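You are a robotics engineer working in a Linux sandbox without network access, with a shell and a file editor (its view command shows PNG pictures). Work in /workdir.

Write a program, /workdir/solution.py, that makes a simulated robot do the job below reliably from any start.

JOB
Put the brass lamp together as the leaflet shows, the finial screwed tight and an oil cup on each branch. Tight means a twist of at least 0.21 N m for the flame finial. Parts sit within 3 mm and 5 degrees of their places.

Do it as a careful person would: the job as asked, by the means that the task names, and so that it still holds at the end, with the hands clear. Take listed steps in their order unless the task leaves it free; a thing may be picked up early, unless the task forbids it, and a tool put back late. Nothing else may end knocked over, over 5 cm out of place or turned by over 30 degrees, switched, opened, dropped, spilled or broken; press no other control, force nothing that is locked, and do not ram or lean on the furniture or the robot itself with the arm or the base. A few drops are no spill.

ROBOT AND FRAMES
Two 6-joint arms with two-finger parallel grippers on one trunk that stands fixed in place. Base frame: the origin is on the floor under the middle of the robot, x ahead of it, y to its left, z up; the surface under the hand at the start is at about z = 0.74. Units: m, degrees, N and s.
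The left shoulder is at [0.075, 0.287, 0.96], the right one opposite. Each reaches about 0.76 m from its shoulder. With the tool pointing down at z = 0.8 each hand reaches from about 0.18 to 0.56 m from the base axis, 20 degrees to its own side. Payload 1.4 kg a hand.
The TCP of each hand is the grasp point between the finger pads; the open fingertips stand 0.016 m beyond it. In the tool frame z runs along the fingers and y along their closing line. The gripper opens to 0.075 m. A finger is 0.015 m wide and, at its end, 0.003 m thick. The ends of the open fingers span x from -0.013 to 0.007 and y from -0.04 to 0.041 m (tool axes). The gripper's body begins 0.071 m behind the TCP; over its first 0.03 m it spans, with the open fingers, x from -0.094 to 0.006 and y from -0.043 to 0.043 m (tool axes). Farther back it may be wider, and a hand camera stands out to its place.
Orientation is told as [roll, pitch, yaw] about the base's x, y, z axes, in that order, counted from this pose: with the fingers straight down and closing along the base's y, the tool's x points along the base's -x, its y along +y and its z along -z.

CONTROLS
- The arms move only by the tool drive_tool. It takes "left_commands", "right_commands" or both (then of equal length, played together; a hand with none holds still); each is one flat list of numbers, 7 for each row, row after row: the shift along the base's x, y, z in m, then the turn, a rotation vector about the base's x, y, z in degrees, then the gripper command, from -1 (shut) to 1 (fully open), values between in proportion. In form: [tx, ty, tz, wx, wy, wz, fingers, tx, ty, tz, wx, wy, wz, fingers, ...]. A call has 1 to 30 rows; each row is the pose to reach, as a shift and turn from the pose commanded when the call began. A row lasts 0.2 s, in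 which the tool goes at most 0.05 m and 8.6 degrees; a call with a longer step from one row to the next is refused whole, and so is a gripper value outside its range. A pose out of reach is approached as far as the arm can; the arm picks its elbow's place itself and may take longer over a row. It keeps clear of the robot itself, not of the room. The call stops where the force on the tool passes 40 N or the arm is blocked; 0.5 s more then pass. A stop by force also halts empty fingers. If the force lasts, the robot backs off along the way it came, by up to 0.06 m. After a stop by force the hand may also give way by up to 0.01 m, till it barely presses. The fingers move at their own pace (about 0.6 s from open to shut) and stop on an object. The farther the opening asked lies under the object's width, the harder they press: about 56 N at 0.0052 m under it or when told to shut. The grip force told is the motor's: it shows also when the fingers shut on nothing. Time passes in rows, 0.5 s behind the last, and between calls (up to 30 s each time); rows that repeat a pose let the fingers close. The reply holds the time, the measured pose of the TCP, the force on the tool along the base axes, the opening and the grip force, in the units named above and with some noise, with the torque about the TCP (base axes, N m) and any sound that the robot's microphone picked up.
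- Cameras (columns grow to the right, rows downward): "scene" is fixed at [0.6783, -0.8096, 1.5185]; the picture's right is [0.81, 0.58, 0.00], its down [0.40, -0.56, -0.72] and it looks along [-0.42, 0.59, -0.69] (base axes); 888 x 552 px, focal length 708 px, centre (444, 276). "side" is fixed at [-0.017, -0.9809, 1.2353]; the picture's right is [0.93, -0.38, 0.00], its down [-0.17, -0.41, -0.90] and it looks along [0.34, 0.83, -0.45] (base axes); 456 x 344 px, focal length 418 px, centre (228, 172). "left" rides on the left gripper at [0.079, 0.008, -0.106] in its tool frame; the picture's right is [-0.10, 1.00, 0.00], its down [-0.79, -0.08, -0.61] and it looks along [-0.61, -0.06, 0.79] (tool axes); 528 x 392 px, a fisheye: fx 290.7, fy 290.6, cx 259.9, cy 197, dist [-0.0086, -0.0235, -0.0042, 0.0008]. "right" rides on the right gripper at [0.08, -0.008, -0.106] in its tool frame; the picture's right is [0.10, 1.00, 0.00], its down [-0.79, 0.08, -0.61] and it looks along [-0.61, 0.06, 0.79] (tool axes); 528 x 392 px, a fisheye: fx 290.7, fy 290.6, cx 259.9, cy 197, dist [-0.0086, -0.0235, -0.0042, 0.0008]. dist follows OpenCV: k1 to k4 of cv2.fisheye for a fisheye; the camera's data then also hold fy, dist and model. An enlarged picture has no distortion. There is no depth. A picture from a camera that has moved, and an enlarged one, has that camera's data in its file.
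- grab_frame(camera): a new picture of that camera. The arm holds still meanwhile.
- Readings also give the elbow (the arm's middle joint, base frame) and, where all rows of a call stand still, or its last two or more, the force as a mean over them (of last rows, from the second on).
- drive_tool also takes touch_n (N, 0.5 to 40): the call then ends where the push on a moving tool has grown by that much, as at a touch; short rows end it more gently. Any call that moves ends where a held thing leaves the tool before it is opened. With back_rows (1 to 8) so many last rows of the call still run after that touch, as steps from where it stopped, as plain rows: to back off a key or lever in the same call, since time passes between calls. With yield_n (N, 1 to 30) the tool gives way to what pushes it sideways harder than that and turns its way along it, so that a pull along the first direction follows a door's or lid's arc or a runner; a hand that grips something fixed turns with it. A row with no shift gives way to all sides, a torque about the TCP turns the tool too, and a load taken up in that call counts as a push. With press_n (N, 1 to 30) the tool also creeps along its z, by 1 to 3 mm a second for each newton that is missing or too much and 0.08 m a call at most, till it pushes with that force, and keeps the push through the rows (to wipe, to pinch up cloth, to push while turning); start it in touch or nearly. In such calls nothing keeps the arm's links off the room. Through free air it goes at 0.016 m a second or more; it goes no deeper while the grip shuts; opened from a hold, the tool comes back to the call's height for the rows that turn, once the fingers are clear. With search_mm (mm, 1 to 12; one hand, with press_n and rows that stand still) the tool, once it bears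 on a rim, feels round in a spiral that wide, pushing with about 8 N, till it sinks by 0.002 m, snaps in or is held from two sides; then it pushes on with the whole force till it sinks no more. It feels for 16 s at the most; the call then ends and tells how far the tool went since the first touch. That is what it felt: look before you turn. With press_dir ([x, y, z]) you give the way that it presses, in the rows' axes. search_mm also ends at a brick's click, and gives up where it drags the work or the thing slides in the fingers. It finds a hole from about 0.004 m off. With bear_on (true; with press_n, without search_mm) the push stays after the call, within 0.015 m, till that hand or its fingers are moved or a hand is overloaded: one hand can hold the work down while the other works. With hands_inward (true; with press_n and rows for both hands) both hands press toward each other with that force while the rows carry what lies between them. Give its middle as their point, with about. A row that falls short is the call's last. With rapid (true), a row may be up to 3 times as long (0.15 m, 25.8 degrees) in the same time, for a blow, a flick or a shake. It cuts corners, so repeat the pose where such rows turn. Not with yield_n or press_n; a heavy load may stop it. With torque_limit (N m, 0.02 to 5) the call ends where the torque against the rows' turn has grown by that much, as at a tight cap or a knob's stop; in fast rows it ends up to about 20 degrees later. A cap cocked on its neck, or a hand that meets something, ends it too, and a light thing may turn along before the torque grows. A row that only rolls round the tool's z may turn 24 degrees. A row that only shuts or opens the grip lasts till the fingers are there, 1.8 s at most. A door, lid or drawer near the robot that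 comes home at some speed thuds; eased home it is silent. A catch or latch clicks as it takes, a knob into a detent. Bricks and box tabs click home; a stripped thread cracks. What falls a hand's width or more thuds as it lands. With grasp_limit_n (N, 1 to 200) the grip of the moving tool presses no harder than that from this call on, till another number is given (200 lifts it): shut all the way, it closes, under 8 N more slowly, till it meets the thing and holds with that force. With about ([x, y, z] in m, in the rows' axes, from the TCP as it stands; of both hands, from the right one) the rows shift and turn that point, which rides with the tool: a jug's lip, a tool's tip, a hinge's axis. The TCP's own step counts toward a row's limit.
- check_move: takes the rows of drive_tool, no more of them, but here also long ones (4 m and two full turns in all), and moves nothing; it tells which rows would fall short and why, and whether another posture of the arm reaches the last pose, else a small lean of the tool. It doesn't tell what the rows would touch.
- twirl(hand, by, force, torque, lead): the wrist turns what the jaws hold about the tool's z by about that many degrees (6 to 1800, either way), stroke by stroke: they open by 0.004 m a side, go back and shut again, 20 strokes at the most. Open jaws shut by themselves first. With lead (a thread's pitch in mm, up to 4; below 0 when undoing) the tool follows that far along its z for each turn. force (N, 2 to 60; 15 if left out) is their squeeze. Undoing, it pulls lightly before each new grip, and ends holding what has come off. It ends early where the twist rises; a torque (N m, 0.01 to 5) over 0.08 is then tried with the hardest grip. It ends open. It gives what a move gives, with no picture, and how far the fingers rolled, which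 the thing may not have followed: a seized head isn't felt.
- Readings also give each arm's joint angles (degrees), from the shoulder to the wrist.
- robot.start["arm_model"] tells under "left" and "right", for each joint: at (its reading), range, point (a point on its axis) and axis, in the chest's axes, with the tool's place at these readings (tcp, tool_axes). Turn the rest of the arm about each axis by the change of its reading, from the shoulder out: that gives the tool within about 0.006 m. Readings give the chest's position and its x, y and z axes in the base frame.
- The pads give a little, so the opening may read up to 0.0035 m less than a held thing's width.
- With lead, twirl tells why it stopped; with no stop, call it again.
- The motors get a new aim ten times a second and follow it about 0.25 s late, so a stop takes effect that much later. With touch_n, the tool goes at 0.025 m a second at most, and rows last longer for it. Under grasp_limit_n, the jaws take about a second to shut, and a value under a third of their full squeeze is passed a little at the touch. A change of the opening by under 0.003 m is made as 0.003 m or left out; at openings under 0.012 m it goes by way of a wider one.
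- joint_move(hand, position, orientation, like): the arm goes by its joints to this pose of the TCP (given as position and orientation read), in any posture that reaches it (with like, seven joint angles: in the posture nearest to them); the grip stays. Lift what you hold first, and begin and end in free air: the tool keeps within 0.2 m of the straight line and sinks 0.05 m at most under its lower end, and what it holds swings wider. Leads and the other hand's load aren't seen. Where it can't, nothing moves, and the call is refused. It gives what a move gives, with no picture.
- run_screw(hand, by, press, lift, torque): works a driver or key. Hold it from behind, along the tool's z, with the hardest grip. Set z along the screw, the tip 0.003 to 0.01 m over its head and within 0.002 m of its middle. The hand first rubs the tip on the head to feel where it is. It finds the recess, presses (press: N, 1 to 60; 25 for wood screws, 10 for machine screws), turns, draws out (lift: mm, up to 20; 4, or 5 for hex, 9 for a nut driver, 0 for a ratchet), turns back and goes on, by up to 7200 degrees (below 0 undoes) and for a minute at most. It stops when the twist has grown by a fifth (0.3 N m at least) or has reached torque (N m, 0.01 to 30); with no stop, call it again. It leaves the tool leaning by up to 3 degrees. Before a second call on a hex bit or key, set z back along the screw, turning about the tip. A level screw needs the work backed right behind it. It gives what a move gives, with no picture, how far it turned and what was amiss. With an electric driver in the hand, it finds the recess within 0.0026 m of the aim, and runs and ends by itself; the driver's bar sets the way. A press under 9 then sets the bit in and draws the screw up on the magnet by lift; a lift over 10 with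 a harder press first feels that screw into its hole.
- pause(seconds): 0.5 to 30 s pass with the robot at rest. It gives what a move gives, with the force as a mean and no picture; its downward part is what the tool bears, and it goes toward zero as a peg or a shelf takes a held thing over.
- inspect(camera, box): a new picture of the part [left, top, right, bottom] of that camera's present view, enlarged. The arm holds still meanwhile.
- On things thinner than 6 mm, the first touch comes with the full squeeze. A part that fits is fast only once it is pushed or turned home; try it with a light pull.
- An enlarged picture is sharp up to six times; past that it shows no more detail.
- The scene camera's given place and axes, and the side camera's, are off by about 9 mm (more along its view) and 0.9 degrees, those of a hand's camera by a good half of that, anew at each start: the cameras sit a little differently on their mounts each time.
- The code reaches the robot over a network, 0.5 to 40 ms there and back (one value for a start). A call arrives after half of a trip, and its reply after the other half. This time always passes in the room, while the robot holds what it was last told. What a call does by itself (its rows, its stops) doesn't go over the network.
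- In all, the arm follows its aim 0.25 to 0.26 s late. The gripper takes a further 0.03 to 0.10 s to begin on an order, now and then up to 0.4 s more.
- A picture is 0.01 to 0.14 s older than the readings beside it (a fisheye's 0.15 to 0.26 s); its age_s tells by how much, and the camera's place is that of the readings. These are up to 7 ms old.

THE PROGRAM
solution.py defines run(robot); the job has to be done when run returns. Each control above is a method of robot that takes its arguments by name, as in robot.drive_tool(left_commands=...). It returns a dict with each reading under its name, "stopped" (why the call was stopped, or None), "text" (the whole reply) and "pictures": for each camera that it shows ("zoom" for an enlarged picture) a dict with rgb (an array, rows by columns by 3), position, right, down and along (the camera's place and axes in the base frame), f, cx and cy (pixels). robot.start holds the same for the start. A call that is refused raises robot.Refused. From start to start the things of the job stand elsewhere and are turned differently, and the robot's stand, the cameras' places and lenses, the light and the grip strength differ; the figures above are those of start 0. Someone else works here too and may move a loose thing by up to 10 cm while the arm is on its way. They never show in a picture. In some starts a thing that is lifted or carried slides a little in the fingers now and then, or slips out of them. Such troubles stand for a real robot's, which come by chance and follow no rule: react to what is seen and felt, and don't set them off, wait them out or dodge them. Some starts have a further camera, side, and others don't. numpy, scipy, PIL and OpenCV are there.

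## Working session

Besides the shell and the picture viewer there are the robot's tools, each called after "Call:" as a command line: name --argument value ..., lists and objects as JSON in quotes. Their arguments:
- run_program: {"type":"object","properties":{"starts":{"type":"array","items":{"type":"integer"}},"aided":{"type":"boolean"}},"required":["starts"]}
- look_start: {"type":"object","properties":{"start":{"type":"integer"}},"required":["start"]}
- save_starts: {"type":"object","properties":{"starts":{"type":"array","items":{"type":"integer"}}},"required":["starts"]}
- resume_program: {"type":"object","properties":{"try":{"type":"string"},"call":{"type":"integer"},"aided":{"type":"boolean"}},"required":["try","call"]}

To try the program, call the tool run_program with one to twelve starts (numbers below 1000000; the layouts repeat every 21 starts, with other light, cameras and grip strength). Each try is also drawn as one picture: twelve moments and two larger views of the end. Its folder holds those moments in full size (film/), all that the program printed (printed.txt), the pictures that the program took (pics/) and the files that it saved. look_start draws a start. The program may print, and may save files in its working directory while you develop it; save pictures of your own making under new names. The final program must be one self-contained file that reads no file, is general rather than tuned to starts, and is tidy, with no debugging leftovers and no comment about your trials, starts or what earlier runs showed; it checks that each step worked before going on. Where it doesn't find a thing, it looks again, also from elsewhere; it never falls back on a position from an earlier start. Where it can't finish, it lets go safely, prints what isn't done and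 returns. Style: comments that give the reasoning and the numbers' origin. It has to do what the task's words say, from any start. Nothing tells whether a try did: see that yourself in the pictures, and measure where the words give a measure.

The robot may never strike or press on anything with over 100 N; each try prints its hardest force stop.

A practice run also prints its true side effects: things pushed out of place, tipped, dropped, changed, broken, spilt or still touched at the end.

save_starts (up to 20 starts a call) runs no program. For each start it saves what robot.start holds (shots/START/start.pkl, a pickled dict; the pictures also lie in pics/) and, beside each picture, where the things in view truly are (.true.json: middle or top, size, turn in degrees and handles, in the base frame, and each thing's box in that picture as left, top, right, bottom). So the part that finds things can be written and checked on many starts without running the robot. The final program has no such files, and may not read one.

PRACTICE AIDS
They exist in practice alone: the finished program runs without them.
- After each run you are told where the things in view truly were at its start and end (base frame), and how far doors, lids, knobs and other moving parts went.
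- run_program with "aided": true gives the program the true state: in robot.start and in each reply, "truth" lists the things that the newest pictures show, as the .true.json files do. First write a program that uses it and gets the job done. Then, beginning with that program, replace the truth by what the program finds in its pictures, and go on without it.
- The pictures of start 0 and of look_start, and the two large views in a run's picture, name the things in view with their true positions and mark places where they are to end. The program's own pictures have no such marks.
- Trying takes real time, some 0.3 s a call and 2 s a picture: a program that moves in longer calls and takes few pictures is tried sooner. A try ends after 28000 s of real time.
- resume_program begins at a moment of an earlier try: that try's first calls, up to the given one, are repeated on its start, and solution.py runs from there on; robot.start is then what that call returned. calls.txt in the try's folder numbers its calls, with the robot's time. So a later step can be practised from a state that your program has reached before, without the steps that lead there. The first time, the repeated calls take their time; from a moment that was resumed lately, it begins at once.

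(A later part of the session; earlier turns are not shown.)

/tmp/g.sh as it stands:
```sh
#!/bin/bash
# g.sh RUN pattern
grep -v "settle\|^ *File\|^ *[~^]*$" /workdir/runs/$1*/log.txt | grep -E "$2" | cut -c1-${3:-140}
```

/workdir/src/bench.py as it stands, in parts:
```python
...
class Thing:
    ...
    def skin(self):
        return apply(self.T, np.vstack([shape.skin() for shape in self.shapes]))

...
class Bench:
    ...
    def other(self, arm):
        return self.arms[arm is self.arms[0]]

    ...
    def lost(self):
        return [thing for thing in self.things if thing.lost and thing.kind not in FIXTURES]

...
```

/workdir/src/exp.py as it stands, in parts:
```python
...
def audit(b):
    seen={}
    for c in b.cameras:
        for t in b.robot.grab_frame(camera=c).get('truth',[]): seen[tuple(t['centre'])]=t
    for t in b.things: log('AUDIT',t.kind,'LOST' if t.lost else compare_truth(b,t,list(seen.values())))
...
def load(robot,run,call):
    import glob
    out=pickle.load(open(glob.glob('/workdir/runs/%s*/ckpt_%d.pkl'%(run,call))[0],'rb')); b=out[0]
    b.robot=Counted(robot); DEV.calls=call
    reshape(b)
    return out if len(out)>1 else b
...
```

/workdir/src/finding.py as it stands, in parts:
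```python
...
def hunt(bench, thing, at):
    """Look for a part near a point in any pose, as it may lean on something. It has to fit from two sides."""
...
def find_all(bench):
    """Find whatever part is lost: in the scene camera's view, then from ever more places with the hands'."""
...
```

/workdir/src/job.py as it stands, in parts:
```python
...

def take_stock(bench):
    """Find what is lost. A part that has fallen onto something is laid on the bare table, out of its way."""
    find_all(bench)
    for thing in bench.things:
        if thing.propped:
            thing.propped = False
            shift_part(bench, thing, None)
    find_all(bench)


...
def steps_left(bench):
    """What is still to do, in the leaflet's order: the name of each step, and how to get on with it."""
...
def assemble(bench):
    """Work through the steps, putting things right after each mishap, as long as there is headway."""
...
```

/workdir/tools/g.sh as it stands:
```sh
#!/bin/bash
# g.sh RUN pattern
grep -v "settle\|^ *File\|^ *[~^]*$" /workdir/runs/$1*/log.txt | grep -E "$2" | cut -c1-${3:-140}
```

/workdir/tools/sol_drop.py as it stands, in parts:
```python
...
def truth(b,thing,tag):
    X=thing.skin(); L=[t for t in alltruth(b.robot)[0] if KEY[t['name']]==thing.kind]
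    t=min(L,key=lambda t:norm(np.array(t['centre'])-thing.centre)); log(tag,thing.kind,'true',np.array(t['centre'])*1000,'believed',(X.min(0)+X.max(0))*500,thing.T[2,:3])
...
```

```bash
cd /workdir; cat src/shapes.py src/models.py; cat src/space.py
```

```text
from view import *

BRASS, HOLE, CREASE, PLAIN = range(4)      # kinds of edge: a brass outline, a hole, a fold, any other outline


class Shape:
    """A solid made of convex pieces, with the sharp edges that show inside its outline."""

    def __init__(self, kind=BRASS):
        self.kind = kind
        self.pts, self.hulls, self.lines = np.zeros((0, 3)), [], []
        self.planes = self.cloud = None
        self.mouth, self.solid = np.inf, None

    def points(self, mm):
        mm = np.asarray(mm, float)
        index = len(self.pts) + np.arange(mm.size // 3).reshape(mm.shape[:-1])
        self.pts = np.vstack([self.pts, mm.reshape(-1, 3) / 1000])
        return index

    def piece(self, mm):
        self.hulls.append(self.points(mm).ravel())
        return self

    def lathe(self, profile, at=(0, 0), n=36):
        """A turned body from (radius, height) pairs, cut into convex pieces at its hollows."""
        rings = self.points([circle(r, z, n, at) for r, z in profile])
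        d = np.diff(np.array(profile, float), axis=0)
        hollows = 1 + np.flatnonzero(d[:-1, 0] * d[1:, 1] - d[:-1, 1] * d[1:, 0] < 0)
        cuts = [0, *hollows, len(profile) - 1]
        self.hulls += [rings[a:b + 1].ravel() for a, b in zip(cuts, cuts[1:])]
        return self

    def edge(self, mm, kind, facing=1):
        """A closed sharp edge, counter-clockwise from above, on a face that looks up (1) or down (-1)."""
        i = self.points(mm)[::facing]
        self.lines.append(np.stack([i, np.roll(i, -1), 0 * i + kind, 0 * i + facing], 1))
        return self

    def finish(self):
        self.lines = np.vstack(self.lines) if self.lines else np.zeros((0, 4), int)
        self.centre = (self.pts.min(0) + self.pts.max(0)) / 2
        self.radius = np.linalg.norm(self.pts - self.centre, axis=1).max()
        self.detail = 0.0015 if self.kind == PLAIN else self.radius / 14
        return self

    def bounds(self):
        """Supporting planes of each piece: its own faces where they are few, else an even choice of them."""
        if self.planes is None:
            planes, balls = [], []
            for h in self.hulls:
                P = self.pts[h]
                hull = ConvexHull(P, qhull_options='QJ')
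                tri = P[hull.simplices]
                area = np.linalg.norm(np.cross(tri[:, 1] - tri[:, 0], tri[:, 2] - tri[:, 0]), axis=1)
                normals = hull.equations[:, :3]
                chosen, near = [], np.full(len(normals), -1.0)
                for _ in range(48):
                    chosen.append(normals[np.argmax((1 - near) * area ** 0.25)])
                    near = np.maximum(near, normals @ chosen[-1])
                N = np.array(chosen)
                planes.append(np.column_stack([N, (P @ N.T).max(0)]))
                c = (P.min(0) + P.max(0)) / 2
                balls.append([*c, np.linalg.norm(P - c, axis=1).max()])
            self.planes, self.balls = np.array(planes), np.array(balls)
        return self.planes, self.balls

    def skin(self):
        """Points about 2 mm apart on the surface. The mouths of the bowls stay open."""
        if self.cloud is None:
            step, found = max(0.002, self.radius / 25), []
            for h in self.hulls[:self.solid]:
                hull = ConvexHull(self.pts[h], qhull_options='QJ')
                for corners in self.pts[h][hull.simplices]:
                    if np.abs(corners[:, 2] - self.mouth).max() > 0.0003:
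                        n = int(norm(corners - np.roll(corners, 1, 0)).max() / step * 1.5) + 1
                        i, j = np.triu_indices(n + 1)
                        found.append(np.stack([i, j - i, n - j], 1) / n @ corners)
            found = np.vstack(found)
            self.cloud = found[np.unique(np.rint(found / step), axis=0, return_index=True)[1]]
        return self.cloud

    def hides(self, eye, X, margin):
        """Which of the points X the shape, grown by margin, hides from the eye (all in its own axes)."""
        out = np.zeros(len(X), bool)
        D = X - eye
        L2 = (D * D).sum(1)
        c = self.centre - eye
        t = np.clip(D @ c / L2, 0, 1)
        if not (np.linalg.norm(D * t[:, None] - c, axis=1) < self.radius + margin).any():
            return out
        planes, balls = self.bounds()
        C = balls[:, :3] - eye
        along = D @ C.T
        t = np.clip(along / L2[:, None], 0, 1)
        i, h = np.nonzero((C * C).sum(1) - 2 * t * along + t * t * L2[:, None] < (balls[:, 3] + margin) ** 2)
        room = (planes[..., 3] + margin - planes[..., :3] @ eye)[h]
        rate = np.einsum('ijk,ik->ij', planes[h, :, :3], D[i])
        t = room / np.where(np.abs(rate) < 1e-12, 1e-12, rate)
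        enter = np.where(rate < 0, t, 0).max(1)
        leave = np.where(rate >= 0, t, 1).min(1)
        out[i[enter < leave]] = True
        return out

    def flat(self, T, size):
        """Outline polygons and mask as a pinhole camera aimed at the shape sees them; T: shape in the camera."""
        P = apply(T, self.pts)
        z = unit(apply(T, self.centre))
        x = unit(np.cross([0, 1, 0], z))
        Q = P @ np.stack([x, np.cross(z, x), z], 1)
        U = Q[:, :2] / np.maximum(Q[:, 2:], 0.01)
        U -= U.min(0)
        U = (U * (size / U.max()) + 4).astype(np.float32)
        mask = np.zeros((size + 9, size + 9), np.uint8)
        loops = [h[cv2.convexHull(U[h], returnPoints=False)[:, 0]] for h in self.hulls]
        fixed = (U * 16).astype(np.int32)
        for loop in loops:
            cv2.fillConvexPoly(mask, fixed[loop], 1, cv2.LINE_8, 4)
        return P, U, loops, mask

    def contour(self, view, T, count):
        """About count points of the outline and as many again, at most, of the sharp edges.

        Gives their places on the shape, their pixels, outward normals and kinds."""
        P, U, loops, mask = self.flat(T, 360)
        a, b = np.concatenate(loops), np.concatenate([np.roll(loop, -1) for loop in loops])
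        i, t = spaced(np.linalg.norm(U[b] - U[a], axis=1), 1300 / count)
        a, b = a[i], b[i]
        d = U[b] - U[a]
        out = d[:, ::-1] * [1, -1] / np.linalg.norm(d, axis=1, keepdims=True)
        probe = np.rint(U[a] + d * t[:, None] + 2.0 * out).astype(int)
        keep = mask[probe[:, 1], probe[:, 0]] == 0
        a, b, t = a[keep], b[keep], t[keep]
        kind = np.full(len(a), self.kind)
        if len(self.lines):
            eye = inv(T)[:3, 3]
            sight = eye - self.pts[self.lines[:, 0]]
            L = self.lines[sight[:, 2] * self.lines[:, 3] > 0.12 * np.linalg.norm(sight, axis=1)]
            if len(L):
                i, u = spaced(np.linalg.norm(U[L[:, 1]] - U[L[:, 0]], axis=1), 1000 / count)
                L = L[i]
                X = self.pts[L[:, 0]] * (1 - u[:, None]) + self.pts[L[:, 1]] * u[:, None]
                keep = ~self.hides(eye, X + np.outer(L[:, 3], [0, 0, 0.0004]), -0.0003)
                a, b = np.concatenate([a, L[keep, 1]]), np.concatenate([b, L[keep, 0]])
                t, kind = np.concatenate([t, 1 - u[keep]]), np.concatenate([kind, L[keep, 2]])
        D = P[b] - P[a]
        X = P[a] + D * t[:, None]
        px = view.project(X)
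        d = view.project(X + 0.01 * D) - px
        normal = d[:, ::-1] * [1, -1] / (np.linalg.norm(d, axis=1, keepdims=True) + 1e-12)
        return self.pts[a] * (1 - t[:, None]) + self.pts[b] * t[:, None], px, normal, kind


def spaced(lengths, step):
    """Evenly spaced places along a chain of edges: edge numbers and shares."""
    ends = np.cumsum(lengths)
    s = np.arange(step / 2, ends[-1], step)
    i = np.searchsorted(ends[:-1], s)
    return i, 1 - (ends[i] - s) / lengths[i]


def circle(r, z, n=36, at=(0, 0)):
    a = np.arange(n) * 2 * np.pi / n
    return np.stack([at[0] + r * np.cos(a), at[1] + r * np.sin(a), 0 * a + z], 1)


def ball(r, n=60):
    z = 1 - (2 * np.arange(n) + 1) / n
    a = np.arange(n) * 2.399963
    return r * np.stack([np.sqrt(1 - z * z) * np.cos(a), np.sqrt(1 - z * z) * np.sin(a), z], 1)


def rounded_box(low, high, r):
    low, high = np.array(low, float), np.array(high, float)
    corner = np.array([[1, 0, 0], [0, 1, 0], [0, 0, 1], [.71, .71, 0], [.71, 0, .71], [0, .71, .71], [.58, .58, .58]])
    signs = np.array([[x, y, z] for x in (-1, 1) for y in (-1, 1) for z in (-1, 1)])
    return (low + high) / 2 + signs[:, None] * ((high - low) / 2 - r + r * corner)


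def lobed(shape, levels, floor):
    """A five-lipped bowl. Each level: height, and the radii 0, 3, 12, 24 and 36 degrees from a lip."""
    angles = np.radians([0, 3, 12, 24, 36, 48, 60, 69] + 72 * np.arange(5)[:, None]).ravel()
    rings = []
    for z, *radii in levels:
        r = np.tile(np.array(radii)[[0, 1, 2, 3, 4, 3, 2, 1]], 5)
        rings.append(np.stack([r * np.cos(angles), r * np.sin(angles), 0 * r + z], 1))
    index = shape.points(rings)
    base = shape.points([circle(r, z, 20) for r, z in floor]).ravel()
    shape.hulls.append(np.concatenate([base, index.reshape(-1, 5, 8)[:, :, 2:7].ravel()]))
    shape.hulls += [index[:, np.arange(8 * k - 2, 8 * k + 3)].ravel() for k in range(5)]
    shape.mouth = levels[-1][0] / 1000
    return shape.edge(rings[-1], CREASE)
from shapes import *
from dims import DIMS


def mirrored(half, height):
    return list(half) + [(r, height - z) for r, z in half[::-1]]


def bore(s, r, height):
    return s.edge(circle(r, height, 24), HOLE).edge(circle(r, 0, 24), HOLE, -1)


def build(name, d):
    s = Shape(PLAIN if name in ('rod', 'finger') else BRASS)
    if name == 'foot':
        s.lathe(d, n=48).edge(circle(*d[-1]), CREASE)
    elif name == 'rod':
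        s.lathe(d, n=24)
    elif name == 'dish':
        bore(s.lathe(d[:5], n=48).lathe([(d[5][0], 9), *d[5:7]]), d[7][0], 20).edge(circle(*d[4], 48), CREASE)
        s.mouth = d[4][1] / 1000
    elif name in ('stout', 'slim'):
        h = 40 if name == 'stout' else 50
        bore(s.lathe(mirrored(d[:-1], h)), d[-1][0], h)
    elif name == 'bead':
        bore(s.lathe(mirrored(d[:-1], 14)[:4] + mirrored(d[:-1], 14)[5:]), d[-1][0], 14)
    elif name == 'ring':
        (R, h), (r0, r1), (w, b) = d
        bore(s.lathe([(R, 0), (R, h)], n=48), b, h).edge(circle(R, h, 48), CREASE)
        for k in range(4):
            s.edge(np.array([[r0, -w, h], [r1, -w, h], [r1, w, h], [r0, w, h]]) @ turn(UP, 90 * k).T, HOLE)
    elif name == 'bowl':
        bore(lobed(s, d[2:4], d[:2]).lathe([(d[4][0], 16), *d[4:6]]), d[6][0], 26)
    elif name == 'cup':
        lobed(s.lathe(d[:4], n=24), d[5:7], d[3:5]).edge(circle(d[7][0], 0, 24), HOLE, -1)
    elif name == 'finial':
        s.lathe(d[:6]).edge(circle(d[12][0], 0, 24), HOLE, -1)
        t, c = d[11]
        s.piece([[sx * (w - k), sy * (t - c + k), z - k * (i == 4)] for i, (w, z) in enumerate(d[6:11])
                 for k in (0, c) for sx in (-1, 1) for sy in (-1, 1)])
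    elif name == 'branch':
        (a, b, depth), (x0, x1, w, h), (r,) = d[:3]
        s.piece(rounded_box((-a, -b, -depth), (a, b, 0), 1.2)).piece(rounded_box((x0, -w, 0), (x1, w, h), 1.5))
        joints = [s.points(ball(r) + [x, 0, z]) for x, z in d[3:11]]
        s.hulls += [np.concatenate(pair) for pair in zip(joints, joints[1:])]
        at = (d[11][0], 0)
        s.lathe(d[12:15], at, 24).lathe([(d[15][0], d[14][1]), *d[15:17]], at, 16)
        x, z, r, t = d[17]
        s.solid = len(s.hulls)      # the thin eye in the bend is there to see, but it does not stop the fingers
        s.piece([circle(r, y, 16)[:, [0, 2, 1]] + [x, 0, z] for y in (-t, t)])
    elif name == 'finger':
        cuts = [s.points([[front, gap, z], [back, gap, z], [back, gap + u, z], [front, gap + t, z]])
                for z, front, back, gap, t, u in d]
        s.hulls += [np.concatenate(pair) for pair in zip(cuts, cuts[1:])]
    return s.finish()


def flipped(shape):
    """The mirror image across the plane y = 0."""
    s = Shape(shape.kind)
    s.pts, s.hulls = shape.pts * [1, -1, 1], shape.hulls
    return s.finish()


SHAPE = {name: build(name, d) for name, d in DIMS.items()}
SHAPE['thumb'] = flipped(SHAPE['finger'])
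SHAPE['tip'] = Shape(PLAIN).lathe([(4.0, 185), *DIMS['rod'][2:]], n=24).finish()
# Two things that are only in the way: the wooden block, and the leaflet, an A3 sheet that leans back by 30 degrees.
SHAPE['block'] = Shape(PLAIN).piece(rounded_box((-47.5, -95, 0), (47.5, 95, 18), 0.3)).finish()
SHAPE['leaflet'] = Shape(PLAIN).piece(rounded_box((0, -210, 4), (4, 210, 301), 0.3) @ turn([0, 1, 0], 30).T).finish()
SHAPE['palm'] = Shape(PLAIN).piece(rounded_box((-100, -62, -85), (12, 62, -50), 1)).finish()


def jaws(width):
    """Both fingers at an opening, as one shape."""
    s = Shape(PLAIN)
    for sign in (1, -1):
        s.hulls += [len(s.pts) + h for h in SHAPE['finger'].hulls]
        s.pts = np.vstack([s.pts, (SHAPE['finger'].pts + [0, width / 2, 0]) * [1, sign, 1]])
    return s.finish()
from arm import *


# --- Keeping clear -------------------------------------------------------------------------------------------

TRUNK = np.array([[-0.2, -0.42, 0.0], [0.125, 0.42, 0.89]])     # corners of the plate that carries the arms
CLEAR = 0.015       # m kept round the hand on free moves: several times the error of a fast move


class Space:
    """Everything that one arm has to keep clear of, as it stands now."""

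    def __init__(self, bench, arm, ignore=(), other=True):
        self.arm = arm
        things = [t for t in bench.things if t not in ignore and t is not arm.held]
        self.tree = cKDTree(np.vstack([bench.clutter] + [t.skin() for t in things]), balanced_tree=False, compact_nodes=False)
        self.other = bench.other(arm).balls() if other else None

    def clearance(self, q, width, load=None, floor=0.0):
        """Least free distance for each posture. Bulky parts of the arm count 5 mm larger than the fingertips.

        load: points of a held thing, in tool axes. floor: how much lower the table counts."""
        centres, radii = self.arm.balls(q, width)
        radii = radii + 0.005 * np.r_[~TIPS, np.ones(len(radii) - len(TIPS))]
        if load is not None:
            centres = np.concatenate([apply(self.arm.posed(q), load), centres], -2)
            radii = np.r_[np.zeros(len(load)), radii]
        small = radii < 0.02
        gap = centres[..., 2] - TABLE + floor - radii
        for mine, far in ((small, 0.035), (~small, 0.09)):
            apart = self.tree.query(centres[..., mine, :], distance_upper_bound=far)[0]
            gap[..., mine] = np.minimum(gap[..., mine], apart - radii[mine])
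        gap = gap.min(-1)
        # By its own checks, the robot keeps about 0.04 m from its plate and 0.015 m from its upper arm.
        ends, sizes = centres[..., :-4, :], radii[:-4]
        outside = np.maximum(np.maximum(TRUNK[0] - ends, ends - TRUNK[1]), 0)
        gap = np.minimum(gap, (norm(outside) - sizes).min(-1) - 0.034)
        links = len(radii) - 12
        hand = np.r_[:links - len(PALM_BALLS):5, links - len(PALM_BALLS):links]
        upper = norm(centres[..., hand, None, :] - centres[..., None, -4:, :])
        gap = np.minimum(gap, (upper - radii[hand, None] - radii[-4:]).min((-1, -2)) - 0.01)
        if self.other is not None:
            mine, theirs = ((r > 0.006) | (np.arange(len(r)) % 6 == 0) for r in (radii, self.other[1]))
            apart = norm(centres[..., mine, None, :] - self.other[0][theirs])
            gap = np.minimum(gap, (apart - radii[mine, None] - self.other[1][theirs]).min((-1, -2)) - 0.015)
        return gap

    def route(self, goal, width):
        """Joint angles along a free way to the goal. If need be, it first leads out of the tight ends."""
        start, load = self.arm.q, self.arm.held.load() if self.arm.held else None
        with suppress(Trouble):
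            return self.link(start, goal, width, load)
        outward, inward = self.escape(start, width, load), self.escape(goal, width, load)
        return np.vstack([outward, self.link(outward[-1], inward[-1], width, load), inward[::-1]])

    def escape(self, q, width, load):
        """Small steps from a posture into the open, each the one of many drawn that gains most room."""
        way, draw = [q], np.random.default_rng(0)
        for _ in range(10):
            steps = way[-1] + np.linspace(0, 1, 5)[:, None, None] * draw.normal(0, [1, 1, 1, 2, 2, 3], (80, 6))
            gap = np.minimum(self.clearance(steps, width, load), 2 * CLEAR)
            gain = (gap[-1] - gap[0]) * (gap.min(0) > gap[0] - 0.0005) * (self.arm.reach(self.arm.posed(steps[-1]))[1] > 1)
            if gain.max() > 0.0005:
                way.append(steps[-1, gain.argmax()])
        return np.array(way)

    def link(self, start, goal, width, load):
        """A free way between two postures: direct, or by way of one or two drawn ones."""
        arm = self.arm
        ends = self.clearance(np.array([start, goal]), width, load)
        tips = arm.posed(np.array([start, goal]))[:, :3, 3]

        def leg(a, b):
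            return a + np.linspace(0, 1, int(np.abs((b - a) * [1, 1, 1, 0.6, 0.5, 0.4]).max() / 2) + 2)[1:, None] * (b - a)

        def free(a, b):
            # Near an end that is itself tight, the way need only widen with the distance from it.
            for q in (leg(a, b)[3::4], leg(a, b)):
                if len(q):
                    away = norm(arm.posed(q)[:, None, :3, 3] - tips)
                    need = np.minimum((ends - 0.002 + 0.15 * away).min(1), CLEAR)
                    if (self.clearance(q, width, load) < need).any():
                        return False
            return True

        if free(start, goal):
            return leg(start, goal)
        draw = np.random.default_rng(0)
        for scatter in (8, 16, 28, 45):
            vias = start + draw.uniform(0, 1, (70, 1)) * (goal - start) + draw.normal(0, scatter, (70, 6))
            vias = np.clip(vias - [0, 0.7 * scatter, 0, 0, 0, 0], Q_LOW + 8, Q_HIGH - 8)
            vias = vias[(arm.reach(arm.posed(vias))[1] > 5) & (self.clearance(vias, width, load) > 1.5 * CLEAR)]
            vias = vias[np.argsort(norm(vias - start) + norm(vias - goal))]
            outward, inward = [], []
            for via in vias[:25]:
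                out, back = free(start, via), free(via, goal)
                if out and back:
                    return np.vstack([leg(start, via), leg(via, goal)])
                outward, inward = outward + [via] * out, inward + [via] * back
            for a in outward[:4]:
                for b in inward[:4]:
                    if free(a, b):
                        return np.vstack([leg(start, a), leg(a, b), leg(b, goal)])
        raise Trouble(f'no free way for the {arm.side} arm')

    def way_out(self, T, width, length=0.05):
        """The straight way off a tight place that gains room soonest: its end, and the least room on it.

        After 0.02 m the fingers are off a part. From there on a way had better end early, short of the robot's
        own body, than be given up for one that hooks the part."""
        back = -T[:3, 2]
        ways = unit([back, back + 0.4 * UP, back + UP, back + 3 * UP, UP, back * [1, 1, 0]]
                    + [back + aside * T[:3, 0] for aside in (0.4, -0.4, 2, -2)])
        steps = length * np.array([0.06, 0.12, 0.2, 0.3, 0.45, 0.7, 1.0])
        poses = shifted(T, ways[:, None] * steps[:, None])
        q, room = self.arm.reach(poses)
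        gap = self.clearance(q, width, floor=0.003)
        usable = (room > min(self.arm.reach(T)[1], 0) - 0.5) & ((gap > -0.003) | (steps < 0.02))
        usable = np.minimum.accumulate(usable, 1)
        gap = np.where(usable, gap, np.where(usable[:, steps > 0.02][:, :1], 0.0015, -0.001))
        best = np.argmax(4 * gap.min(1) + np.minimum(gap, CLEAR).mean(1) + 0.01 * usable.mean(1))
        return [T, *poses[best]][usable[best].sum()], gap[best].min()


def travel(bench, arm, T, pace=0.04):
    """Take the arm to a true pose along a free way."""
    goal, room = arm.reach(T)
    if room < 0:
        raise Trouble(f'a pose is out of the {arm.side} arm\'s reach')
    q = Space(bench, arm).route(goal, arm.width)
    poses, last, rows = forward(arm.side, q)[0], arm.read, []
    for k in range(len(q) - 1):
        step = difference(poses[k + 1], last)
        # Short rows near both ends, where things are close and the arm would cut corners.
        near = min(norm(poses[k, :3, 3] - end[:3, 3]) for end in (arm.read, poses[-1]))
        if max(norm(step[:3]), norm(step[3:]) / 3.2) > min(pace, 0.015 + near / 2):
            rows, last = rows + [k], poses[k]
    arm.steer(q[rows + [-1]])


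def withdraw(bench, arm):
    """Draw the hand straight back out of wherever it is."""
    arm.follow([Space(bench, arm).way_out(arm.T, arm.width)[0]], 0.01, free=False)
```

```bash
cd /workdir; tools/ed <<'E'
sub('job.py',('''def take_stock(bench):
    """Find what is lost. A part that has fallen onto something is laid on the bare table, out of its way."""
    find_all(bench)
''','''def take_stock(bench, wary=False):
    """Find what is lost. A part that has fallen onto something is laid on the bare table, out of its way.

    wary: a part that seems to lie flat against another thing may really lean on it, so it is looked at afresh."""
    find_all(bench)
    for thing in bench.things * wary:
        others = cKDTree(np.vstack([other.skin() for other in bench.things if other is not thing]))
        if thing.kind in ORDER and not thing.fitted and others.query(thing.skin())[0].min() < 0.004:
            thing.lost = True
            hunt(bench, thing, thing.centre)
'''),('''            take_stock(bench)
            steps_left''','''            take_stock(bench, wary=tries[left] in (5, 9))
            steps_left'''))
E
sed -i "s/if KEY\[t\['name'\]\]==thing.kind/if KEY.get(t['name'])==thing.kind/" tools/sol_drop.py; grep -n "KEY\[" src/exp.py tools/sim0.py; cat src/arm.py
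```

```text
src/exp.py:58:        if KEY[t['name']] in names: log('TRUE',{k:v for k,v in t.items() if k not in('size','box','handles')})
tools/sim0.py:9:    k=KEY[t['name']]; R=turn(UP,t['yaw']+54*(k in('cup','bowl')))
from edges import *


# --- The arms ------------------------------------------------------------------------------------------------

# N, going by how far each part bends the arm
WEIGHT = {'dish': 1.8, 'stout': 1.45, 'ring': 3.0, 'slim': 1.2, 'branch': 1.0,
          'bowl': 1.9, 'bead': 0.65, 'finial': 0.8, 'cup': 0.7}


def finger_balls():
    """Balls that fill one finger, as x, y, z, radius in m, with y counted from the middle of the shut jaws."""
    cuts = np.array(DIMS['finger'])[::-1]
    balls = []
    for z in (14.8, 12.5, 9.5, 6, 2, -3, -9, -16, -24, -33, -43, -53):
        front, back, gap, thick = (np.interp(z, cuts[:, 0], cuts[:, k]) for k in range(1, 5))
        r = thick / 2
        count = int((front - back - 2 * r) / max(3, 1.6 * r)) + 2
        balls += [(x, gap + r, z, r) for x in np.linspace(front - r, back + r, count)]
    return np.array(balls) / 1000


FINGER_BALLS = finger_balls()
# The rails and the motor of the gripper, then the camera on its stalk; the task gives the outer measures.
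PALM_BALLS = np.array([(x, y, -72, 15) for x in (-81, -56, -31, -6) for y in (-35, -12, 12, 35)]
                      + [(-44, 0, z, 36) for z in (-108, -138, -168)] + [(-82, 0, -105, 20)]
                      + [(x, y, -97, 18) for x in (-82, -10) for y in (-27, 27)]
                      + [(x, 0, -117, 10) for x in (0, 16, 32, 48, 64)] + [(85, 0, -115, 20)]) / 1000
TIPS = np.tile(FINGER_BALLS[:, 2] > -0.03, 2)
SHUT_BALLS = np.vstack([FINGER_BALLS, FINGER_BALLS * [1, -1, 1, 1], PALM_BALLS])
JAW = np.r_[np.repeat([0.5, -0.5], len(FINGER_BALLS)), np.zeros(len(PALM_BALLS))]


def hand_balls(T, width):
    """Centres and radii of the gripper's balls at given poses and openings: the two fingers first."""
    return apply(T, SHUT_BALLS[:, :3]) + (np.asarray(width)[..., None] * JAW)[..., None] * T[..., None, :3, 1], SHUT_BALLS[:, 3]


def link_balls(side, q):
    """Centres and radii of balls round the links, sized from pictures of the robot."""
    _, points, axes = forward(side, q)
    _, shoulder, elbow, knuckle, wrist, _ = np.moveaxis(points, -2, 0)
    balls = [(wrist, 0.042), (wrist - 0.065 * axes[..., 4, :], 0.046), (knuckle, 0.052), (elbow, 0.058)]
    balls += [(elbow + (knuckle - elbow) * t, 0.05) for t in (0.2, 0.4, 0.6, 0.8)]
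    balls += [(shoulder + (elbow - shoulder) * t, r) for t, r in ((0, 0.055), (0.27, 0.044), (0.52, 0.042), (0.77, 0.042))]
    return np.stack([c for c, _ in balls], -2), np.array([r for _, r in balls])


def shaded(eye, X, centres, radii):
    """Which of the points the balls hide from the eye."""
    ray, C = X - eye, centres - eye
    t = np.clip(ray @ C.T / (ray * ray).sum(1)[:, None], 0, 1)
    return (norm(ray[:, None] * t[..., None] - C) < radii).any(1)


def home_for(side, eye):
    """A place to wait at, over the rod's height and out to the arm's own side, that hides little from the eye."""
    s, homes = -MIRROR[side], []
    work = np.array([(x, y, TABLE + z) for x in np.arange(0.33, 0.72, 0.04) for y in np.arange(-0.45, 0.46, 0.04)
                     for z in np.arange(0, 0.01 + 0.2 * (np.hypot(x - 0.48, y) < 0.1), 0.03)])
    for x, y, z, azimuth, tilt in ((0.29, 0.47, 1.02, 35, 25), (0.3, 0.47, 1.2, 35, 60), (0.08, 0.58, 1.02, 88, 25),
                                   (0.25, 0.52, 1.3, 50, 85)):
        T = pose(tilted(azimuth * s, tilt), [x, y * s, z])
        hidden = shaded(eye, work, *hand_balls(T, 0.075)) | shaded(eye, work, *link_balls(side, inverse(side, T)[0]))
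        homes.append((hidden.mean() + 0.015 * len(homes), T))
    return min(homes, key=lambda home: home[0])[1]


def between(poses, shift, degrees):
    """The way from the first pose through the others, in steps of at most that shift (m) and turn."""
    rows = []
    for here, ahead in zip(poses, poses[1:]):
        step = difference(ahead, here)
        count = int(max(norm(step[:3]) / shift, np.degrees(norm(step[3:])) / degrees)) + 1
        rows += [nudged(here, step * k / count) for k in range(1, count + 1)]
    return rows


PLAY = doubt(0.0008, 0.2)      # what changes from move to move: twice the scatter seen in free air


def arm_errors():
    """Mean and covariance of what parts the true tool from its reading, as the hands' cameras measure it.

    Six numbers each: the joints' zeros, a shift and turn of the whole arm at its shoulder, the gripper's seat
    on the wrist, and the play. The wrist's zeros are the large ones, and the shift makes up for most of the
    way that the fourth joint's error carries the tool."""
    mean = np.r_[np.zeros(6), 0.0006, 0, -0.0024, 0, -0.016, 0, 0.0006, -0.0002, -0.0009, np.zeros(9)]
    cov = block_diag(np.diag(np.radians([0.35, 0.35, 0.35, 3, 1.5, 2]) ** 2),
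                     doubt([0.002, 0.003, 0.002], [0.12, 0.4, 0.2]), doubt(0.0007, 0.25), PLAY)
    tie = np.eye(24)
    tie[6:9, 3] = 0.231, 0, -0.042
    return mean, tie @ cov @ tie.T


def flex(q):
    """Degrees by which the links bend under their own weight, unseen by the motors; measured likewise."""
    _, lift, bend, nod, tilt, _ = np.moveaxis(np.radians(q), -1, 0)
    pitch, none = lift + bend + nod, 0 * lift
    return np.stack([none, 0.43 * np.sin(lift) + 0.45 * np.sin(lift + bend - FORE_BEND), none,
                     0.67 * np.sin(pitch), -0.58 * np.cos(pitch) * np.cos(tilt), none], -1)


class Arm:
    """One arm: its motion, and its true tool pose T as the filter's correction of the reading."""
    GIVE = 0.07     # the links bend by this share of what a load or a push takes the motors off their aim
    # Degrees by which each link is measured to trail its aim. In the first joint, which no weight holds to one
    # side, part of that is backlash: the readings do not show it, though it is 2.5 mm at the tool.
    FRICTION, BACKLASH = np.array([0.27, 0.23, 0.23, 0.22, 0.16, 0.15]), 0.15
    STIFFNESS = np.radians([80, 80, 80, 10, 10, 10])    # N m a degree, measured: 3 N bend the arm by 0.02 m

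    def __init__(self, bench, side):
        self.bench, self.side = bench, side
        self.index, self.errors = bench.belief.enrol(self, 24), arm_errors()[0]
        self.loose = slice(self.index.stop - 6, self.index.stop)
        self.mistrust(1)
        self.read = self.command = read_pose(bench.robot.start, side)
        self.swivel = inverse(side, self.read)[0][0]
        self.note(bench.robot.start)
        self.opening, self.sag, self.working = self.width, np.zeros(6), 0.0
        self.held = self.pad = self.span = None
        self.home = home_for(side, np.array(bench.robot.start['pictures']['scene']['position']))
        self.lens = View(bench.robot.start['pictures'][side])
        self.camera = Frame(bench.belief, self.lens.read, doubt([0.004, 0.004, 0.006], 0.45, self.lens.read[:3, :3]), self)

    def basis(self, q):
        """How each of the errors moves the tool at these joint angles."""
        T, points, axes = forward(self.side, q)
        return np.hstack([np.vstack([np.cross(axes, T[:3, 3] - points).T, axes.T]),
                          lever(T[:3, 3] - SHOULDER[self.side]), np.kron(np.eye(2), T[:3, :3]), np.eye(6)])

    def nudge(self, x):
        self.errors = self.errors + x
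        zeros, base, seat, self.slack = self.errors.reshape(4, 6)
        self.zeros, self.seat = np.degrees(zeros) + self.give, nudged(np.eye(4), seat)
        self.base = shifted(about(SHOULDER[self.side], rot(base[3:])), base[:3])
        self.T = self.posed(self.q)

    def motion(self, at):
        J = np.zeros((6, len(self.bench.belief.cov)))
        J[:, self.index] = lever(at - self.T[:3, 3]) @ self.slopes
        return J

    def mistrust(self, share):
        """Add a share of the doubt that there is about the arm's errors at the start."""
        self.bench.belief.cov[self.index, self.index] += share * arm_errors()[1]

    def loosen(self, cov):
        self.bench.belief.cov[self.loose, self.loose] += cov

    def note(self, reply):
        """Take in a reading. What was learned of the sag and play fades over about 0.1 m or 30 degrees."""
        self.width, self.force = reply[self.side + '_grip_width'], np.array(reply[self.side + '_contact_force'])
        self.twist = reply[self.side + '_ft_torque'][2]
        self.q = inverse(self.side, read_pose(reply, self.side))[0]
        self.give = self.GIVE * np.clip(self.q - inverse(self.side, self.command)[0], -4, 4)
        self.q[0] = self.swivel = np.clip(self.swivel, self.q[0] - self.BACKLASH, self.q[0] + self.BACKLASH)
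        before, self.read = self.read, forward(self.side, self.q)[0]
        self.slopes = self.basis(self.q)
        moved = difference(self.read, before)
        moved = norm(moved[:3]) / 0.1 + norm(moved[3:]) / 0.5
        kept = np.exp(-moved)
        self.bench.belief.cov[self.loose] *= kept
        self.bench.belief.cov[:, self.loose] *= kept
        backlash = self.slopes[:, 0] * np.radians(self.BACKLASH) * (min(moved / 0.01, 1) * 0.3 + 0.5 * (1 - kept))
        self.loosen((1 - kept ** 2) * PLAY + np.outer(backlash, backlash))
        self.nudge(np.r_[np.zeros(18), (kept - 1) * self.errors[18:]])

    def reach(self, T):
        """Joint readings and room left for true tool poses."""
        q, room = inverse(self.side, inv(self.base) @ nudged(T, -self.slack) @ inv(self.seat), self.zeros)
        return q - flex(q), room

    def posed(self, q):
        """True tool poses for joint readings."""
        return nudged(self.base @ forward(self.side, q + flex(q) + self.zeros)[0] @ self.seat, self.slack)

    def balls(self, q=None, width=None):
        """Centres and radii of the balls of the hand and the links, now or at given joint angles."""
        hand = hand_balls(self.T if q is None else self.posed(q), self.width if width is None else width)
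        links = link_balls(self.side, (self.q if q is None else q) + self.zeros)
        return np.concatenate([hand[0], apply(self.base, links[0])], -2), np.r_[hand[1], links[1]]

    def droop(self, q):
        """Degrees by which the joints give under the part in the hand, or the twist that it works against."""
        T, points, axes = forward(self.side, q)
        torque = self.working * UP
        if self.holds():
            middle = apply(T @ self.held.frame.local, self.held.shape.centre)
            torque = WEIGHT[self.held.kind] * np.cross(UP, middle[..., None, :] - points)
        return (axes * torque).sum(-1) / self.STIFFNESS

    def aim(self, q):
        """The commanded poses at which the arm would stand at these joint angles, if it touched nothing."""
        q = q - self.droop(q)
        # The elbow is straight at 14 degrees. Keeping it bent, with its neighbours making up, costs 2 mm of reach.
        T = forward(self.side, q + np.maximum(23 - q[..., 2:3], 0) * [0, -0.49, 1, -0.51, 0, 0])[0]
        return shifted(T @ pose(rot(-self.sag[3:])), -self.sag[:3])

    def send(self, rows, **options):
        """One call of the drive, through the poses."""
        bench, steps = self.bench, np.array([difference(T, self.command) for T in rows])
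        grip = np.full(len(rows), np.clip(self.opening / 0.0375 - 1, -1, 1))
        order = {self.side + '_commands': np.column_stack([steps[:, :3], np.degrees(steps[:, 3:]), grip]).ravel().tolist()}
        # A row that falls short would move the commanded pose without a word, so the robot is asked first.
        if np.abs(steps).max() > 0.005 and any('short' in key for key in bench.call('check_move', **order)):
            log('SHORT', bench.robot.last['text'], len(rows), self.q, inverse(self.side, rows[-1]))  # DEV
            raise Trouble(f'the {self.side} arm would fall short')
        reply = bench.call('drive_tool', **order, **options)
        self.command = rows[-1]
        for arm in bench.arms:
            if reply['stopped']:    # the robot then aims both hands at where they are
                arm.command = read_pose(reply, arm.side)
            arm.note(reply)
        if reply['stopped']:
            self.command = self.aim(self.q)
            raise Trouble(f'the {self.side} arm was stopped: {reply["stopped"]}')

    def play(self, poses, **options):
        """Command the poses in turn, in rows that keep within 0.05 m and 8.6 degrees, and come to rest:
        the arm trails by 0.25 s, and a picture may be as much older than its readings."""
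        rows = between([self.command, *poses], 0.045, 7.5)
        rows += rows[-1:] * 2
        while rows:
            turns = [norm(difference(T, self.command)[3:]) for T in rows[:30]]
            count = np.argmax(np.append(turns, np.inf) > 2.5)
            self.send(rows[:count], **options)
            rows = rows[count:]
        for _ in range(2):
            behind = difference(self.aim(self.q), self.command)
            if norm(behind[:3]) < 0.025 and norm(behind[3:]) < 0.12:
                return
            log('astray', self.side, behind * 1000, self.force, self.q)  # DEV
            self.send([self.command] * 5)
        raise Trouble(f'the {self.side} arm is held up')

    def steer(self, q, free=True):
        """Go through the postures, each joint aimed ahead by its friction and the tool above by its sag.

        The sag (base axes for the shift, tool axes for the turn) is learned only in free air, and only by a
        share of each miss, as much of that is scatter. In touch, what the tool falls short by tells the push."""
        way = np.clip(np.diff(q, axis=0, prepend=[self.q]) / 0.15, -1, 1)
        for swivel in q[:, 0]:
            self.swivel = np.clip(self.swivel, swivel - self.BACKLASH, swivel + self.BACKLASH)
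        self.play(self.aim(q + self.FRICTION * way))
        if free:
            miss = difference(self.read, forward(self.side, q[-1])[0])
            DEV.bend(self, np.r_[miss, self.sag] * 1000, way[-1], len(q))  # DEV
            step = np.r_[np.clip(miss[:3], -0.006, 0.006), np.clip(miss[3:] @ self.read[:3, :3], -0.02, 0.02)]
            self.sag = self.sag + 0.45 * step

    def follow(self, poses, pace=0.015, free=True):
        """Go straight from one true pose to the next, at most pace (m) in a row."""
        q, room = self.reach(np.array(between([self.T, *poses], pace, 330 * pace)))
        if room.min() < min(-2, self.reach(self.T)[1] - 0.5):
            raise Trouble(f'a pose is out of the {self.side} arm\'s reach')
        self.steer(q, free)

    def settle(self, T, within, tries=4):
        """Go to a pose close by, and again if the tool is not within so many m of it.

        A tool that stays well off touches something: what it falls short by is then no sag to be learned."""
        sag, misses = self.sag, [np.inf]
        for _ in range(tries):
            error = difference(T, self.T)
            if norm(error[:3]) < within and norm(error[3:]) < 0.008 + within * 4:
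                return
            self.follow([T])
            misses.append(norm(difference(T, self.T)[:3]))
            if min(misses[-2:]) > 0.003 and misses[-1] > 0.75 * misses[-2]:
                self.sag = sag
                log('      blocked', difference(T, self.T) * 1000, self.force)  # DEV
                return
            log('      settle', difference(T, self.T) * 1000, self.sag * 1000)  # DEV

    def holds(self):
        """Whether the fingers still stand about as far apart as when they took the thing."""
        return self.held is not None and self.width > 0.6 * self.span

    def slipped(self, cov):
        """Allow for the held part having moved round the pinch."""
        J = lever(self.held.T[:3, 3] - apply(self.T, self.pad))
        self.held.frame.loosen(J @ cov @ J.T)

    def relax(self):
        """Stop pushing: aim the arm at where it is."""
        self.working = 0.0
        self.steer(self.q[None], free=False)

    def grip(self, opening, force=None):
        """Set the opening; with a force, shut on a thing."""
        if opening and self.holds():
            raise Trouble(f'the {self.side} hand is not free')
        self.opening = opening
        self.play([self.command], **({'grasp_limit_n': force} if force else {}))
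```

```bash
cd /workdir; ls runs/045_start0/ckpt* runs/044_start13/ckpt* runs/043_start160/ckpt_36* runs/043_start159/ckpt*; cat > tools/sol_res.py <<'E'
import os; os.environ['OMP_NUM_THREADS']=os.environ['OPENBLAS_NUM_THREADS']='1'
import sys; sys.path.insert(0,'/workdir/src')
from exp import *
cv2.setNumThreads(1)
CASES={0:('045_start0',215),13:('044_start13',278),160:('043_start160',363)}
@guarded
def run(robot):
    s=int(os.getcwd().split('start')[-1].split('_')[0]); b=load(robot,*CASES[s])
    if s<100:
        take_stock(b,wary=True); audit(b)
    else:
        assemble(b); print(steps_left(b), b.twist)
E
cp tools/sol_res.py solution.py
```

```text
runs/043_start159/ckpt_62.pkl
runs/043_start160/ckpt_363.pkl
runs/044_start13/ckpt_229.pkl
runs/044_start13/ckpt_278.pkl
runs/044_start13/ckpt_97.pkl
runs/045_start0/ckpt_215.pkl
runs/045_start0/ckpt_338.pkl
runs/045_start0/ckpt_92.pkl
```

Call:
resume_program --try "045_start0" --call 215 --aided true

```text
start 0: the program ran to its end; ended at 289 s after 110 calls; force stops 0; side effects: none; picture: runs/046_start0/film.png
truly, at the start (base frame, m): lamp foot middle [0.293, -0.113, 0.849], turned 173.0 degrees; drip dish middle [0.48, 0.073, 0.75], turned -162.0 degrees; stout lamp stem middle [0.252, 0.227, 0.76], turned -108.0 degrees; branch ring middle [0.364, 0.075, 0.749], turned 166.0 degrees; slim lamp stem middle [0.486, -0.074, 0.765], turned 49.0 degrees; star oil bowl middle [0.413, 0.248, 0.753], turned -13.0 degrees; lamp bead middle [0.301, 0.322, 0.747], turned 110.0 degrees; lamp branch middle [0.587, -0.21, 0.748], turned -106.0 degrees; small oil cup middle [0.49, -0.145, 0.754], turned -30.0 degrees; lamp branch middle [0.486, -0.243, 0.748], turned -54.0 degrees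; small oil cup middle [0.239, -0.256, 0.754], turned 56.0 degrees; lamp branch middle [0.335, -0.224, 0.753], turned 179.0 degrees; small oil cup middle [0.29, -0.555, 0.754], turned 54.0 degrees; lamp branch middle [0.547, -0.363, 0.748], turned -45.0 degrees; small oil cup middle [0.239, -0.427, 0.754], turned -44.0 degrees; flame finial middle [0.514, 0.255, 0.749], turned 170.0 degrees
truly, at the end (base frame, m): lamp foot middle [0.293, -0.113, 0.849], turned 173.0 degrees; drip dish middle [0.48, 0.073, 0.75], turned -162.0 degrees; stout lamp stem middle [0.252, 0.227, 0.76], turned -108.0 degrees; branch ring middle [0.364, 0.075, 0.749], turned 166.0 degrees; slim lamp stem middle [0.486, -0.074, 0.765], turned 49.0 degrees; star oil bowl middle [0.413, 0.248, 0.753], turned -13.0 degrees; lamp bead middle [0.301, 0.322, 0.747], turned 110.0 degrees; lamp branch middle [0.455, -0.333, 0.748], turned -34.0 degrees; small oil cup middle [0.49, -0.145, 0.754], turned -30.0 degrees; lamp branch middle [0.486, -0.243, 0.748], turned -54.0 degrees; small oil cup middle [0.47, -0.433, 0.754], turned -72.0 degrees; lamp branch middle [0.275, 0.061, 0.748], turned 177.0 degrees; small oil cup middle [0.29, -0.555, 0.754], turned 54.0 degrees; lamp branch middle [0.547, -0.363, 0.748], turned -45.0 degrees; small oil cup middle [0.239, -0.427, 0.754], turned -44.0 degrees; flame finial middle [0.334, -0.481, 0.749], turned -76.0 degrees
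```

Call:
resume_program --try "044_start13" --call 278 --aided true

```text
start 13: the program ran to its end; ended at 398 s after 170 calls; force stops 0; side effects: none; picture: runs/047_start13/film.png
truly, at the start (base frame, m): lamp foot middle [0.489, -0.042, 0.849], turned -91.0 degrees; drip dish middle [0.449, 0.285, 0.75], turned -72.0 degrees; stout lamp stem middle [0.362, -0.056, 0.76], turned -71.0 degrees; branch ring middle [0.659, -0.023, 0.749], turned 86.0 degrees; slim lamp stem middle [0.534, 0.105, 0.765], turned 35.0 degrees; star oil bowl middle [0.625, 0.283, 0.753], turned -37.0 degrees; lamp bead middle [0.386, 0.154, 0.747], turned 90.0 degrees; lamp branch middle [0.499, -0.413, 0.748], turned -11.0 degrees; small oil cup middle [0.599, 0.128, 0.754], turned -16.0 degrees; lamp branch middle [0.619, -0.26, 0.766], turned -136.0 degrees; small oil cup middle [0.433, -0.325, 0.754], turned -58.0 degrees; lamp branch middle [0.671, -0.426, 0.748], turned 151.0 degrees; small oil cup middle [0.38, -0.21, 0.754], turned 20.0 degrees; lamp branch middle [0.444, -0.192, 0.753], turned 79.0 degrees; small oil cup middle [0.528, -0.512, 0.754], turned -57.0 degrees; flame finial middle [0.419, 0.086, 0.749], turned -33.0 degrees
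truly, at the end (base frame, m): lamp foot middle [0.489, -0.042, 0.849], turned -91.0 degrees; drip dish middle [0.449, 0.285, 0.75], turned -72.0 degrees; stout lamp stem middle [0.362, -0.056, 0.76], turned -71.0 degrees; branch ring middle [0.659, -0.023, 0.749], turned 86.0 degrees; slim lamp stem middle [0.534, 0.105, 0.765], turned 35.0 degrees; star oil bowl middle [0.413, -0.502, 0.753], turned -78.0 degrees; lamp bead middle [0.392, -0.393, 0.747], turned 51.0 degrees; lamp branch middle [0.499, -0.413, 0.748], turned -11.0 degrees; small oil cup middle [0.599, 0.128, 0.754], turned -16.0 degrees; lamp branch middle [0.619, -0.26, 0.766], turned -136.0 degrees; small oil cup middle [0.433, -0.325, 0.754], turned -58.0 degrees; lamp branch middle [0.469, 0.449, 0.748], turned -64.0 degrees; small oil cup middle [0.38, -0.21, 0.754], turned 20.0 degrees; lamp branch middle [0.38, 0.181, 0.753], turned 60.0 degrees; small oil cup middle [0.528, -0.512, 0.754], turned -57.0 degrees; flame finial middle [0.419, 0.086, 0.749], turned -33.0 degrees
```

Call:
resume_program --try "043_start160" --call 363

```text
start 160: the program ran to its end; ended at 1638 s after 1355 calls; force stops 0; side effects: none; picture: runs/048_start160/film.png
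truly, at the start (base frame, m): lamp foot middle [0.489, -0.042, 0.849], turned -91.0 degrees; drip dish middle [0.449, 0.285, 0.75], turned -72.0 degrees; stout lamp stem middle [0.362, -0.056, 0.76], turned -71.0 degrees; branch ring middle [0.659, -0.023, 0.749], turned 86.0 degrees; slim lamp stem middle [0.534, 0.105, 0.765], turned 35.0 degrees; star oil bowl middle [0.625, 0.283, 0.753], turned -37.0 degrees; lamp bead middle [0.386, 0.154, 0.747], turned 90.0 degrees; lamp branch middle [0.499, -0.413, 0.748], turned -11.0 degrees; small oil cup middle [0.599, 0.128, 0.754], turned -16.0 degrees; lamp branch middle [0.619, -0.26, 0.766], turned -136.0 degrees; small oil cup middle [0.433, -0.325, 0.754], turned -58.0 degrees; lamp branch middle [0.671, -0.426, 0.748], turned 151.0 degrees; small oil cup middle [0.38, -0.21, 0.754], turned 20.0 degrees; lamp branch middle [0.444, -0.192, 0.753], turned 79.0 degrees; small oil cup middle [0.528, -0.512, 0.754], turned -57.0 degrees; flame finial middle [0.419, 0.086, 0.749], turned -33.0 degrees
truly, at the end (base frame, m): lamp foot middle [0.489, -0.042, 0.849], turned -91.0 degrees; drip dish middle [0.489, -0.042, 0.79], turned -128.0 degrees; stout lamp stem middle [0.489, -0.042, 0.82], turned -81.0 degrees; branch ring middle [0.489, -0.042, 0.849], turned -111.0 degrees; slim lamp stem middle [0.489, -0.042, 0.883], turned -120.0 degrees; star oil bowl middle [0.489, -0.043, 0.921], turned -68.0 degrees; lamp bead middle [0.489, -0.042, 0.941], turned 10.0 degrees; lamp branch middle [0.537, -0.06, 0.864], turned -21.0 degrees; small oil cup middle [0.518, 0.033, 0.89], turned -52.0 degrees; lamp branch middle [0.508, 0.006, 0.864], turned 69.0 degrees; small oil cup middle [0.462, -0.118, 0.89],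 turned -57.0 degrees; lamp branch middle [0.441, -0.024, 0.864], turned 159.0 degrees; small oil cup middle [0.414, -0.014, 0.89], turned 57.0 degrees; lamp branch middle [0.472, -0.09, 0.864], turned -111.0 degrees; small oil cup middle [0.565, -0.071, 0.89], turned -70.0 degrees; flame finial middle [0.489, -0.042, 0.978], turned -29.0 degrees
Mishap in fitting a bowl: the left arm was stopped: stopped in row 4 (left hand): the held thing left the tool; the commanded pose is now the measured one.
[] 0.4666666666666666
```

```bash
cd /workdir; for s in 046_start0 047_start13 048_start160; do echo == $s; tools/g.sh $s "DROPPED|hunt|HUNTED|RESULT|TRUE|TIDIED|TROUBLE|GIVEN UP|CRASH|RELAY|passed over|RAKE|AUDIT (branch|bead)" 150 | sed 's/np.float64//'; done
```

```text
== 046_start0
 239    hunt branch [ 40.  -42.3  74.9] [ 0.7  0.5 -0.6] [98.2 84.2 80.1 72.8 72.4 71.4]
 248 HUNTED branch 1.93 2 [ 39.  -40.8  76.8]
 255    hunt branch [ 33.6 -22.4  75.3] [ 0.5 -0.4 -0.8] [85.7 66.7 65.2 65.1 63.6 62.2]
 262 HUNTED branch 1.72 2 [ 33.9 -20.7  74.8]
 262 RELAY branch inf 0.0 1.52 ('right', (0.0))
 291 RELAY branch inf 0.0 1.84 ('right', (0.0))
 325 AUDIT branch ok d [1.3 1.  0.2] yaw 1 up [0.1 1.  0. ] true [0.1 1.  0. ]
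 325 AUDIT branch ok d [-0.   1.9  0.6] yaw 0 up [ 0.1  1.  -0. ] true [0.1 1.  0. ]
 325 AUDIT branch ok d [-0.3  1.3  0.7] yaw 0 up [ 0.1  1.  -0. ] true [0.1 1.  0. ]
 325 AUDIT branch ok d [1.4 0.9 0.6] yaw 0 up [0.1 1.  0. ] true [0.1 1.  0. ]
 325 AUDIT bead ok d [-0.9 -1.4  0. ] yaw 0 up [-0.  0.  1.] true [0. 0. 1.]
== 047_start13
 302    hunt branch [46.7  3.3 74.6] [ 0.8 -0.  -0.6] [92.1 78.9 76.2 74.4 71.9 71.6]
 310 HUNTED branch 1.84 2 [46.3  3.5 75.1]
 320    hunt branch [ 44.5 -18.9  75.3] [ 0.7 -0.5 -0.6] [92.5 91.8 76.  72.5 68.8 66.6]
 329 HUNTED branch 1.8 2 [ 44.5 -19.   75.3]
 336    hunt bead [ 47.6 -16.5  74.7] [ 0.3  0.8 -0.6] [89.1 88.5 88.4 86.9 85.8 85.7]
 345 HUNTED bead 1.62 2 [ 47.6 -16.5  74.7]
 345 RELAY branch inf 0.0 2.03 ('left', (0.0))
 380 RELAY branch inf 0.0 0.28 ('right', (0.0))
 414 RELAY bead inf 0.0 1.01 ('right', (0.0))
 448 AUDIT branch ok d [1.7 1.4 0.4] yaw 0 up [ 0.1  1.  -0. ] true [0.1 1.  0. ]
 448 AUDIT branch ok d [1.3 3.4 0.4] yaw -0 up [0.1 1.  0. ] true [0.1 1.  0. ]
 448 AUDIT branch ok d [0.8 2.4 0.1] yaw 0 up [ 0. -0.  1.] true [0. 0. 1.]
 448 AUDIT branch ok d [2.  2.2 0.1] yaw 0 up [-0.4 -0.   0.9] true [-0.4  0.   0.9]
 448 AUDIT bead ok d [ 1.8  3.1 -0.1] yaw -0 up [-0. -0.  1.] true [0. 0. 1.]
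== 048_start160
 557    hunt branch [ 60.4 -26.6  75.8] [ 0.8 -0.  -0.6] [85.1 84.2 81.3 80.4 79.4 79.2]
 564 HUNTED branch 1.85 2 [ 59.9 -26.   76.5]
 564 RELAY branch inf 0.0 2.27 ('right', (0.0))
 759 RELAY branch inf 1.13 5.25 ('right', (1.5539268138331432))
 923 TROUBLE the left arm was stopped: stopped in row 4 (left hand): the held thing left the tool; the commanded pose is now the measured one 
```

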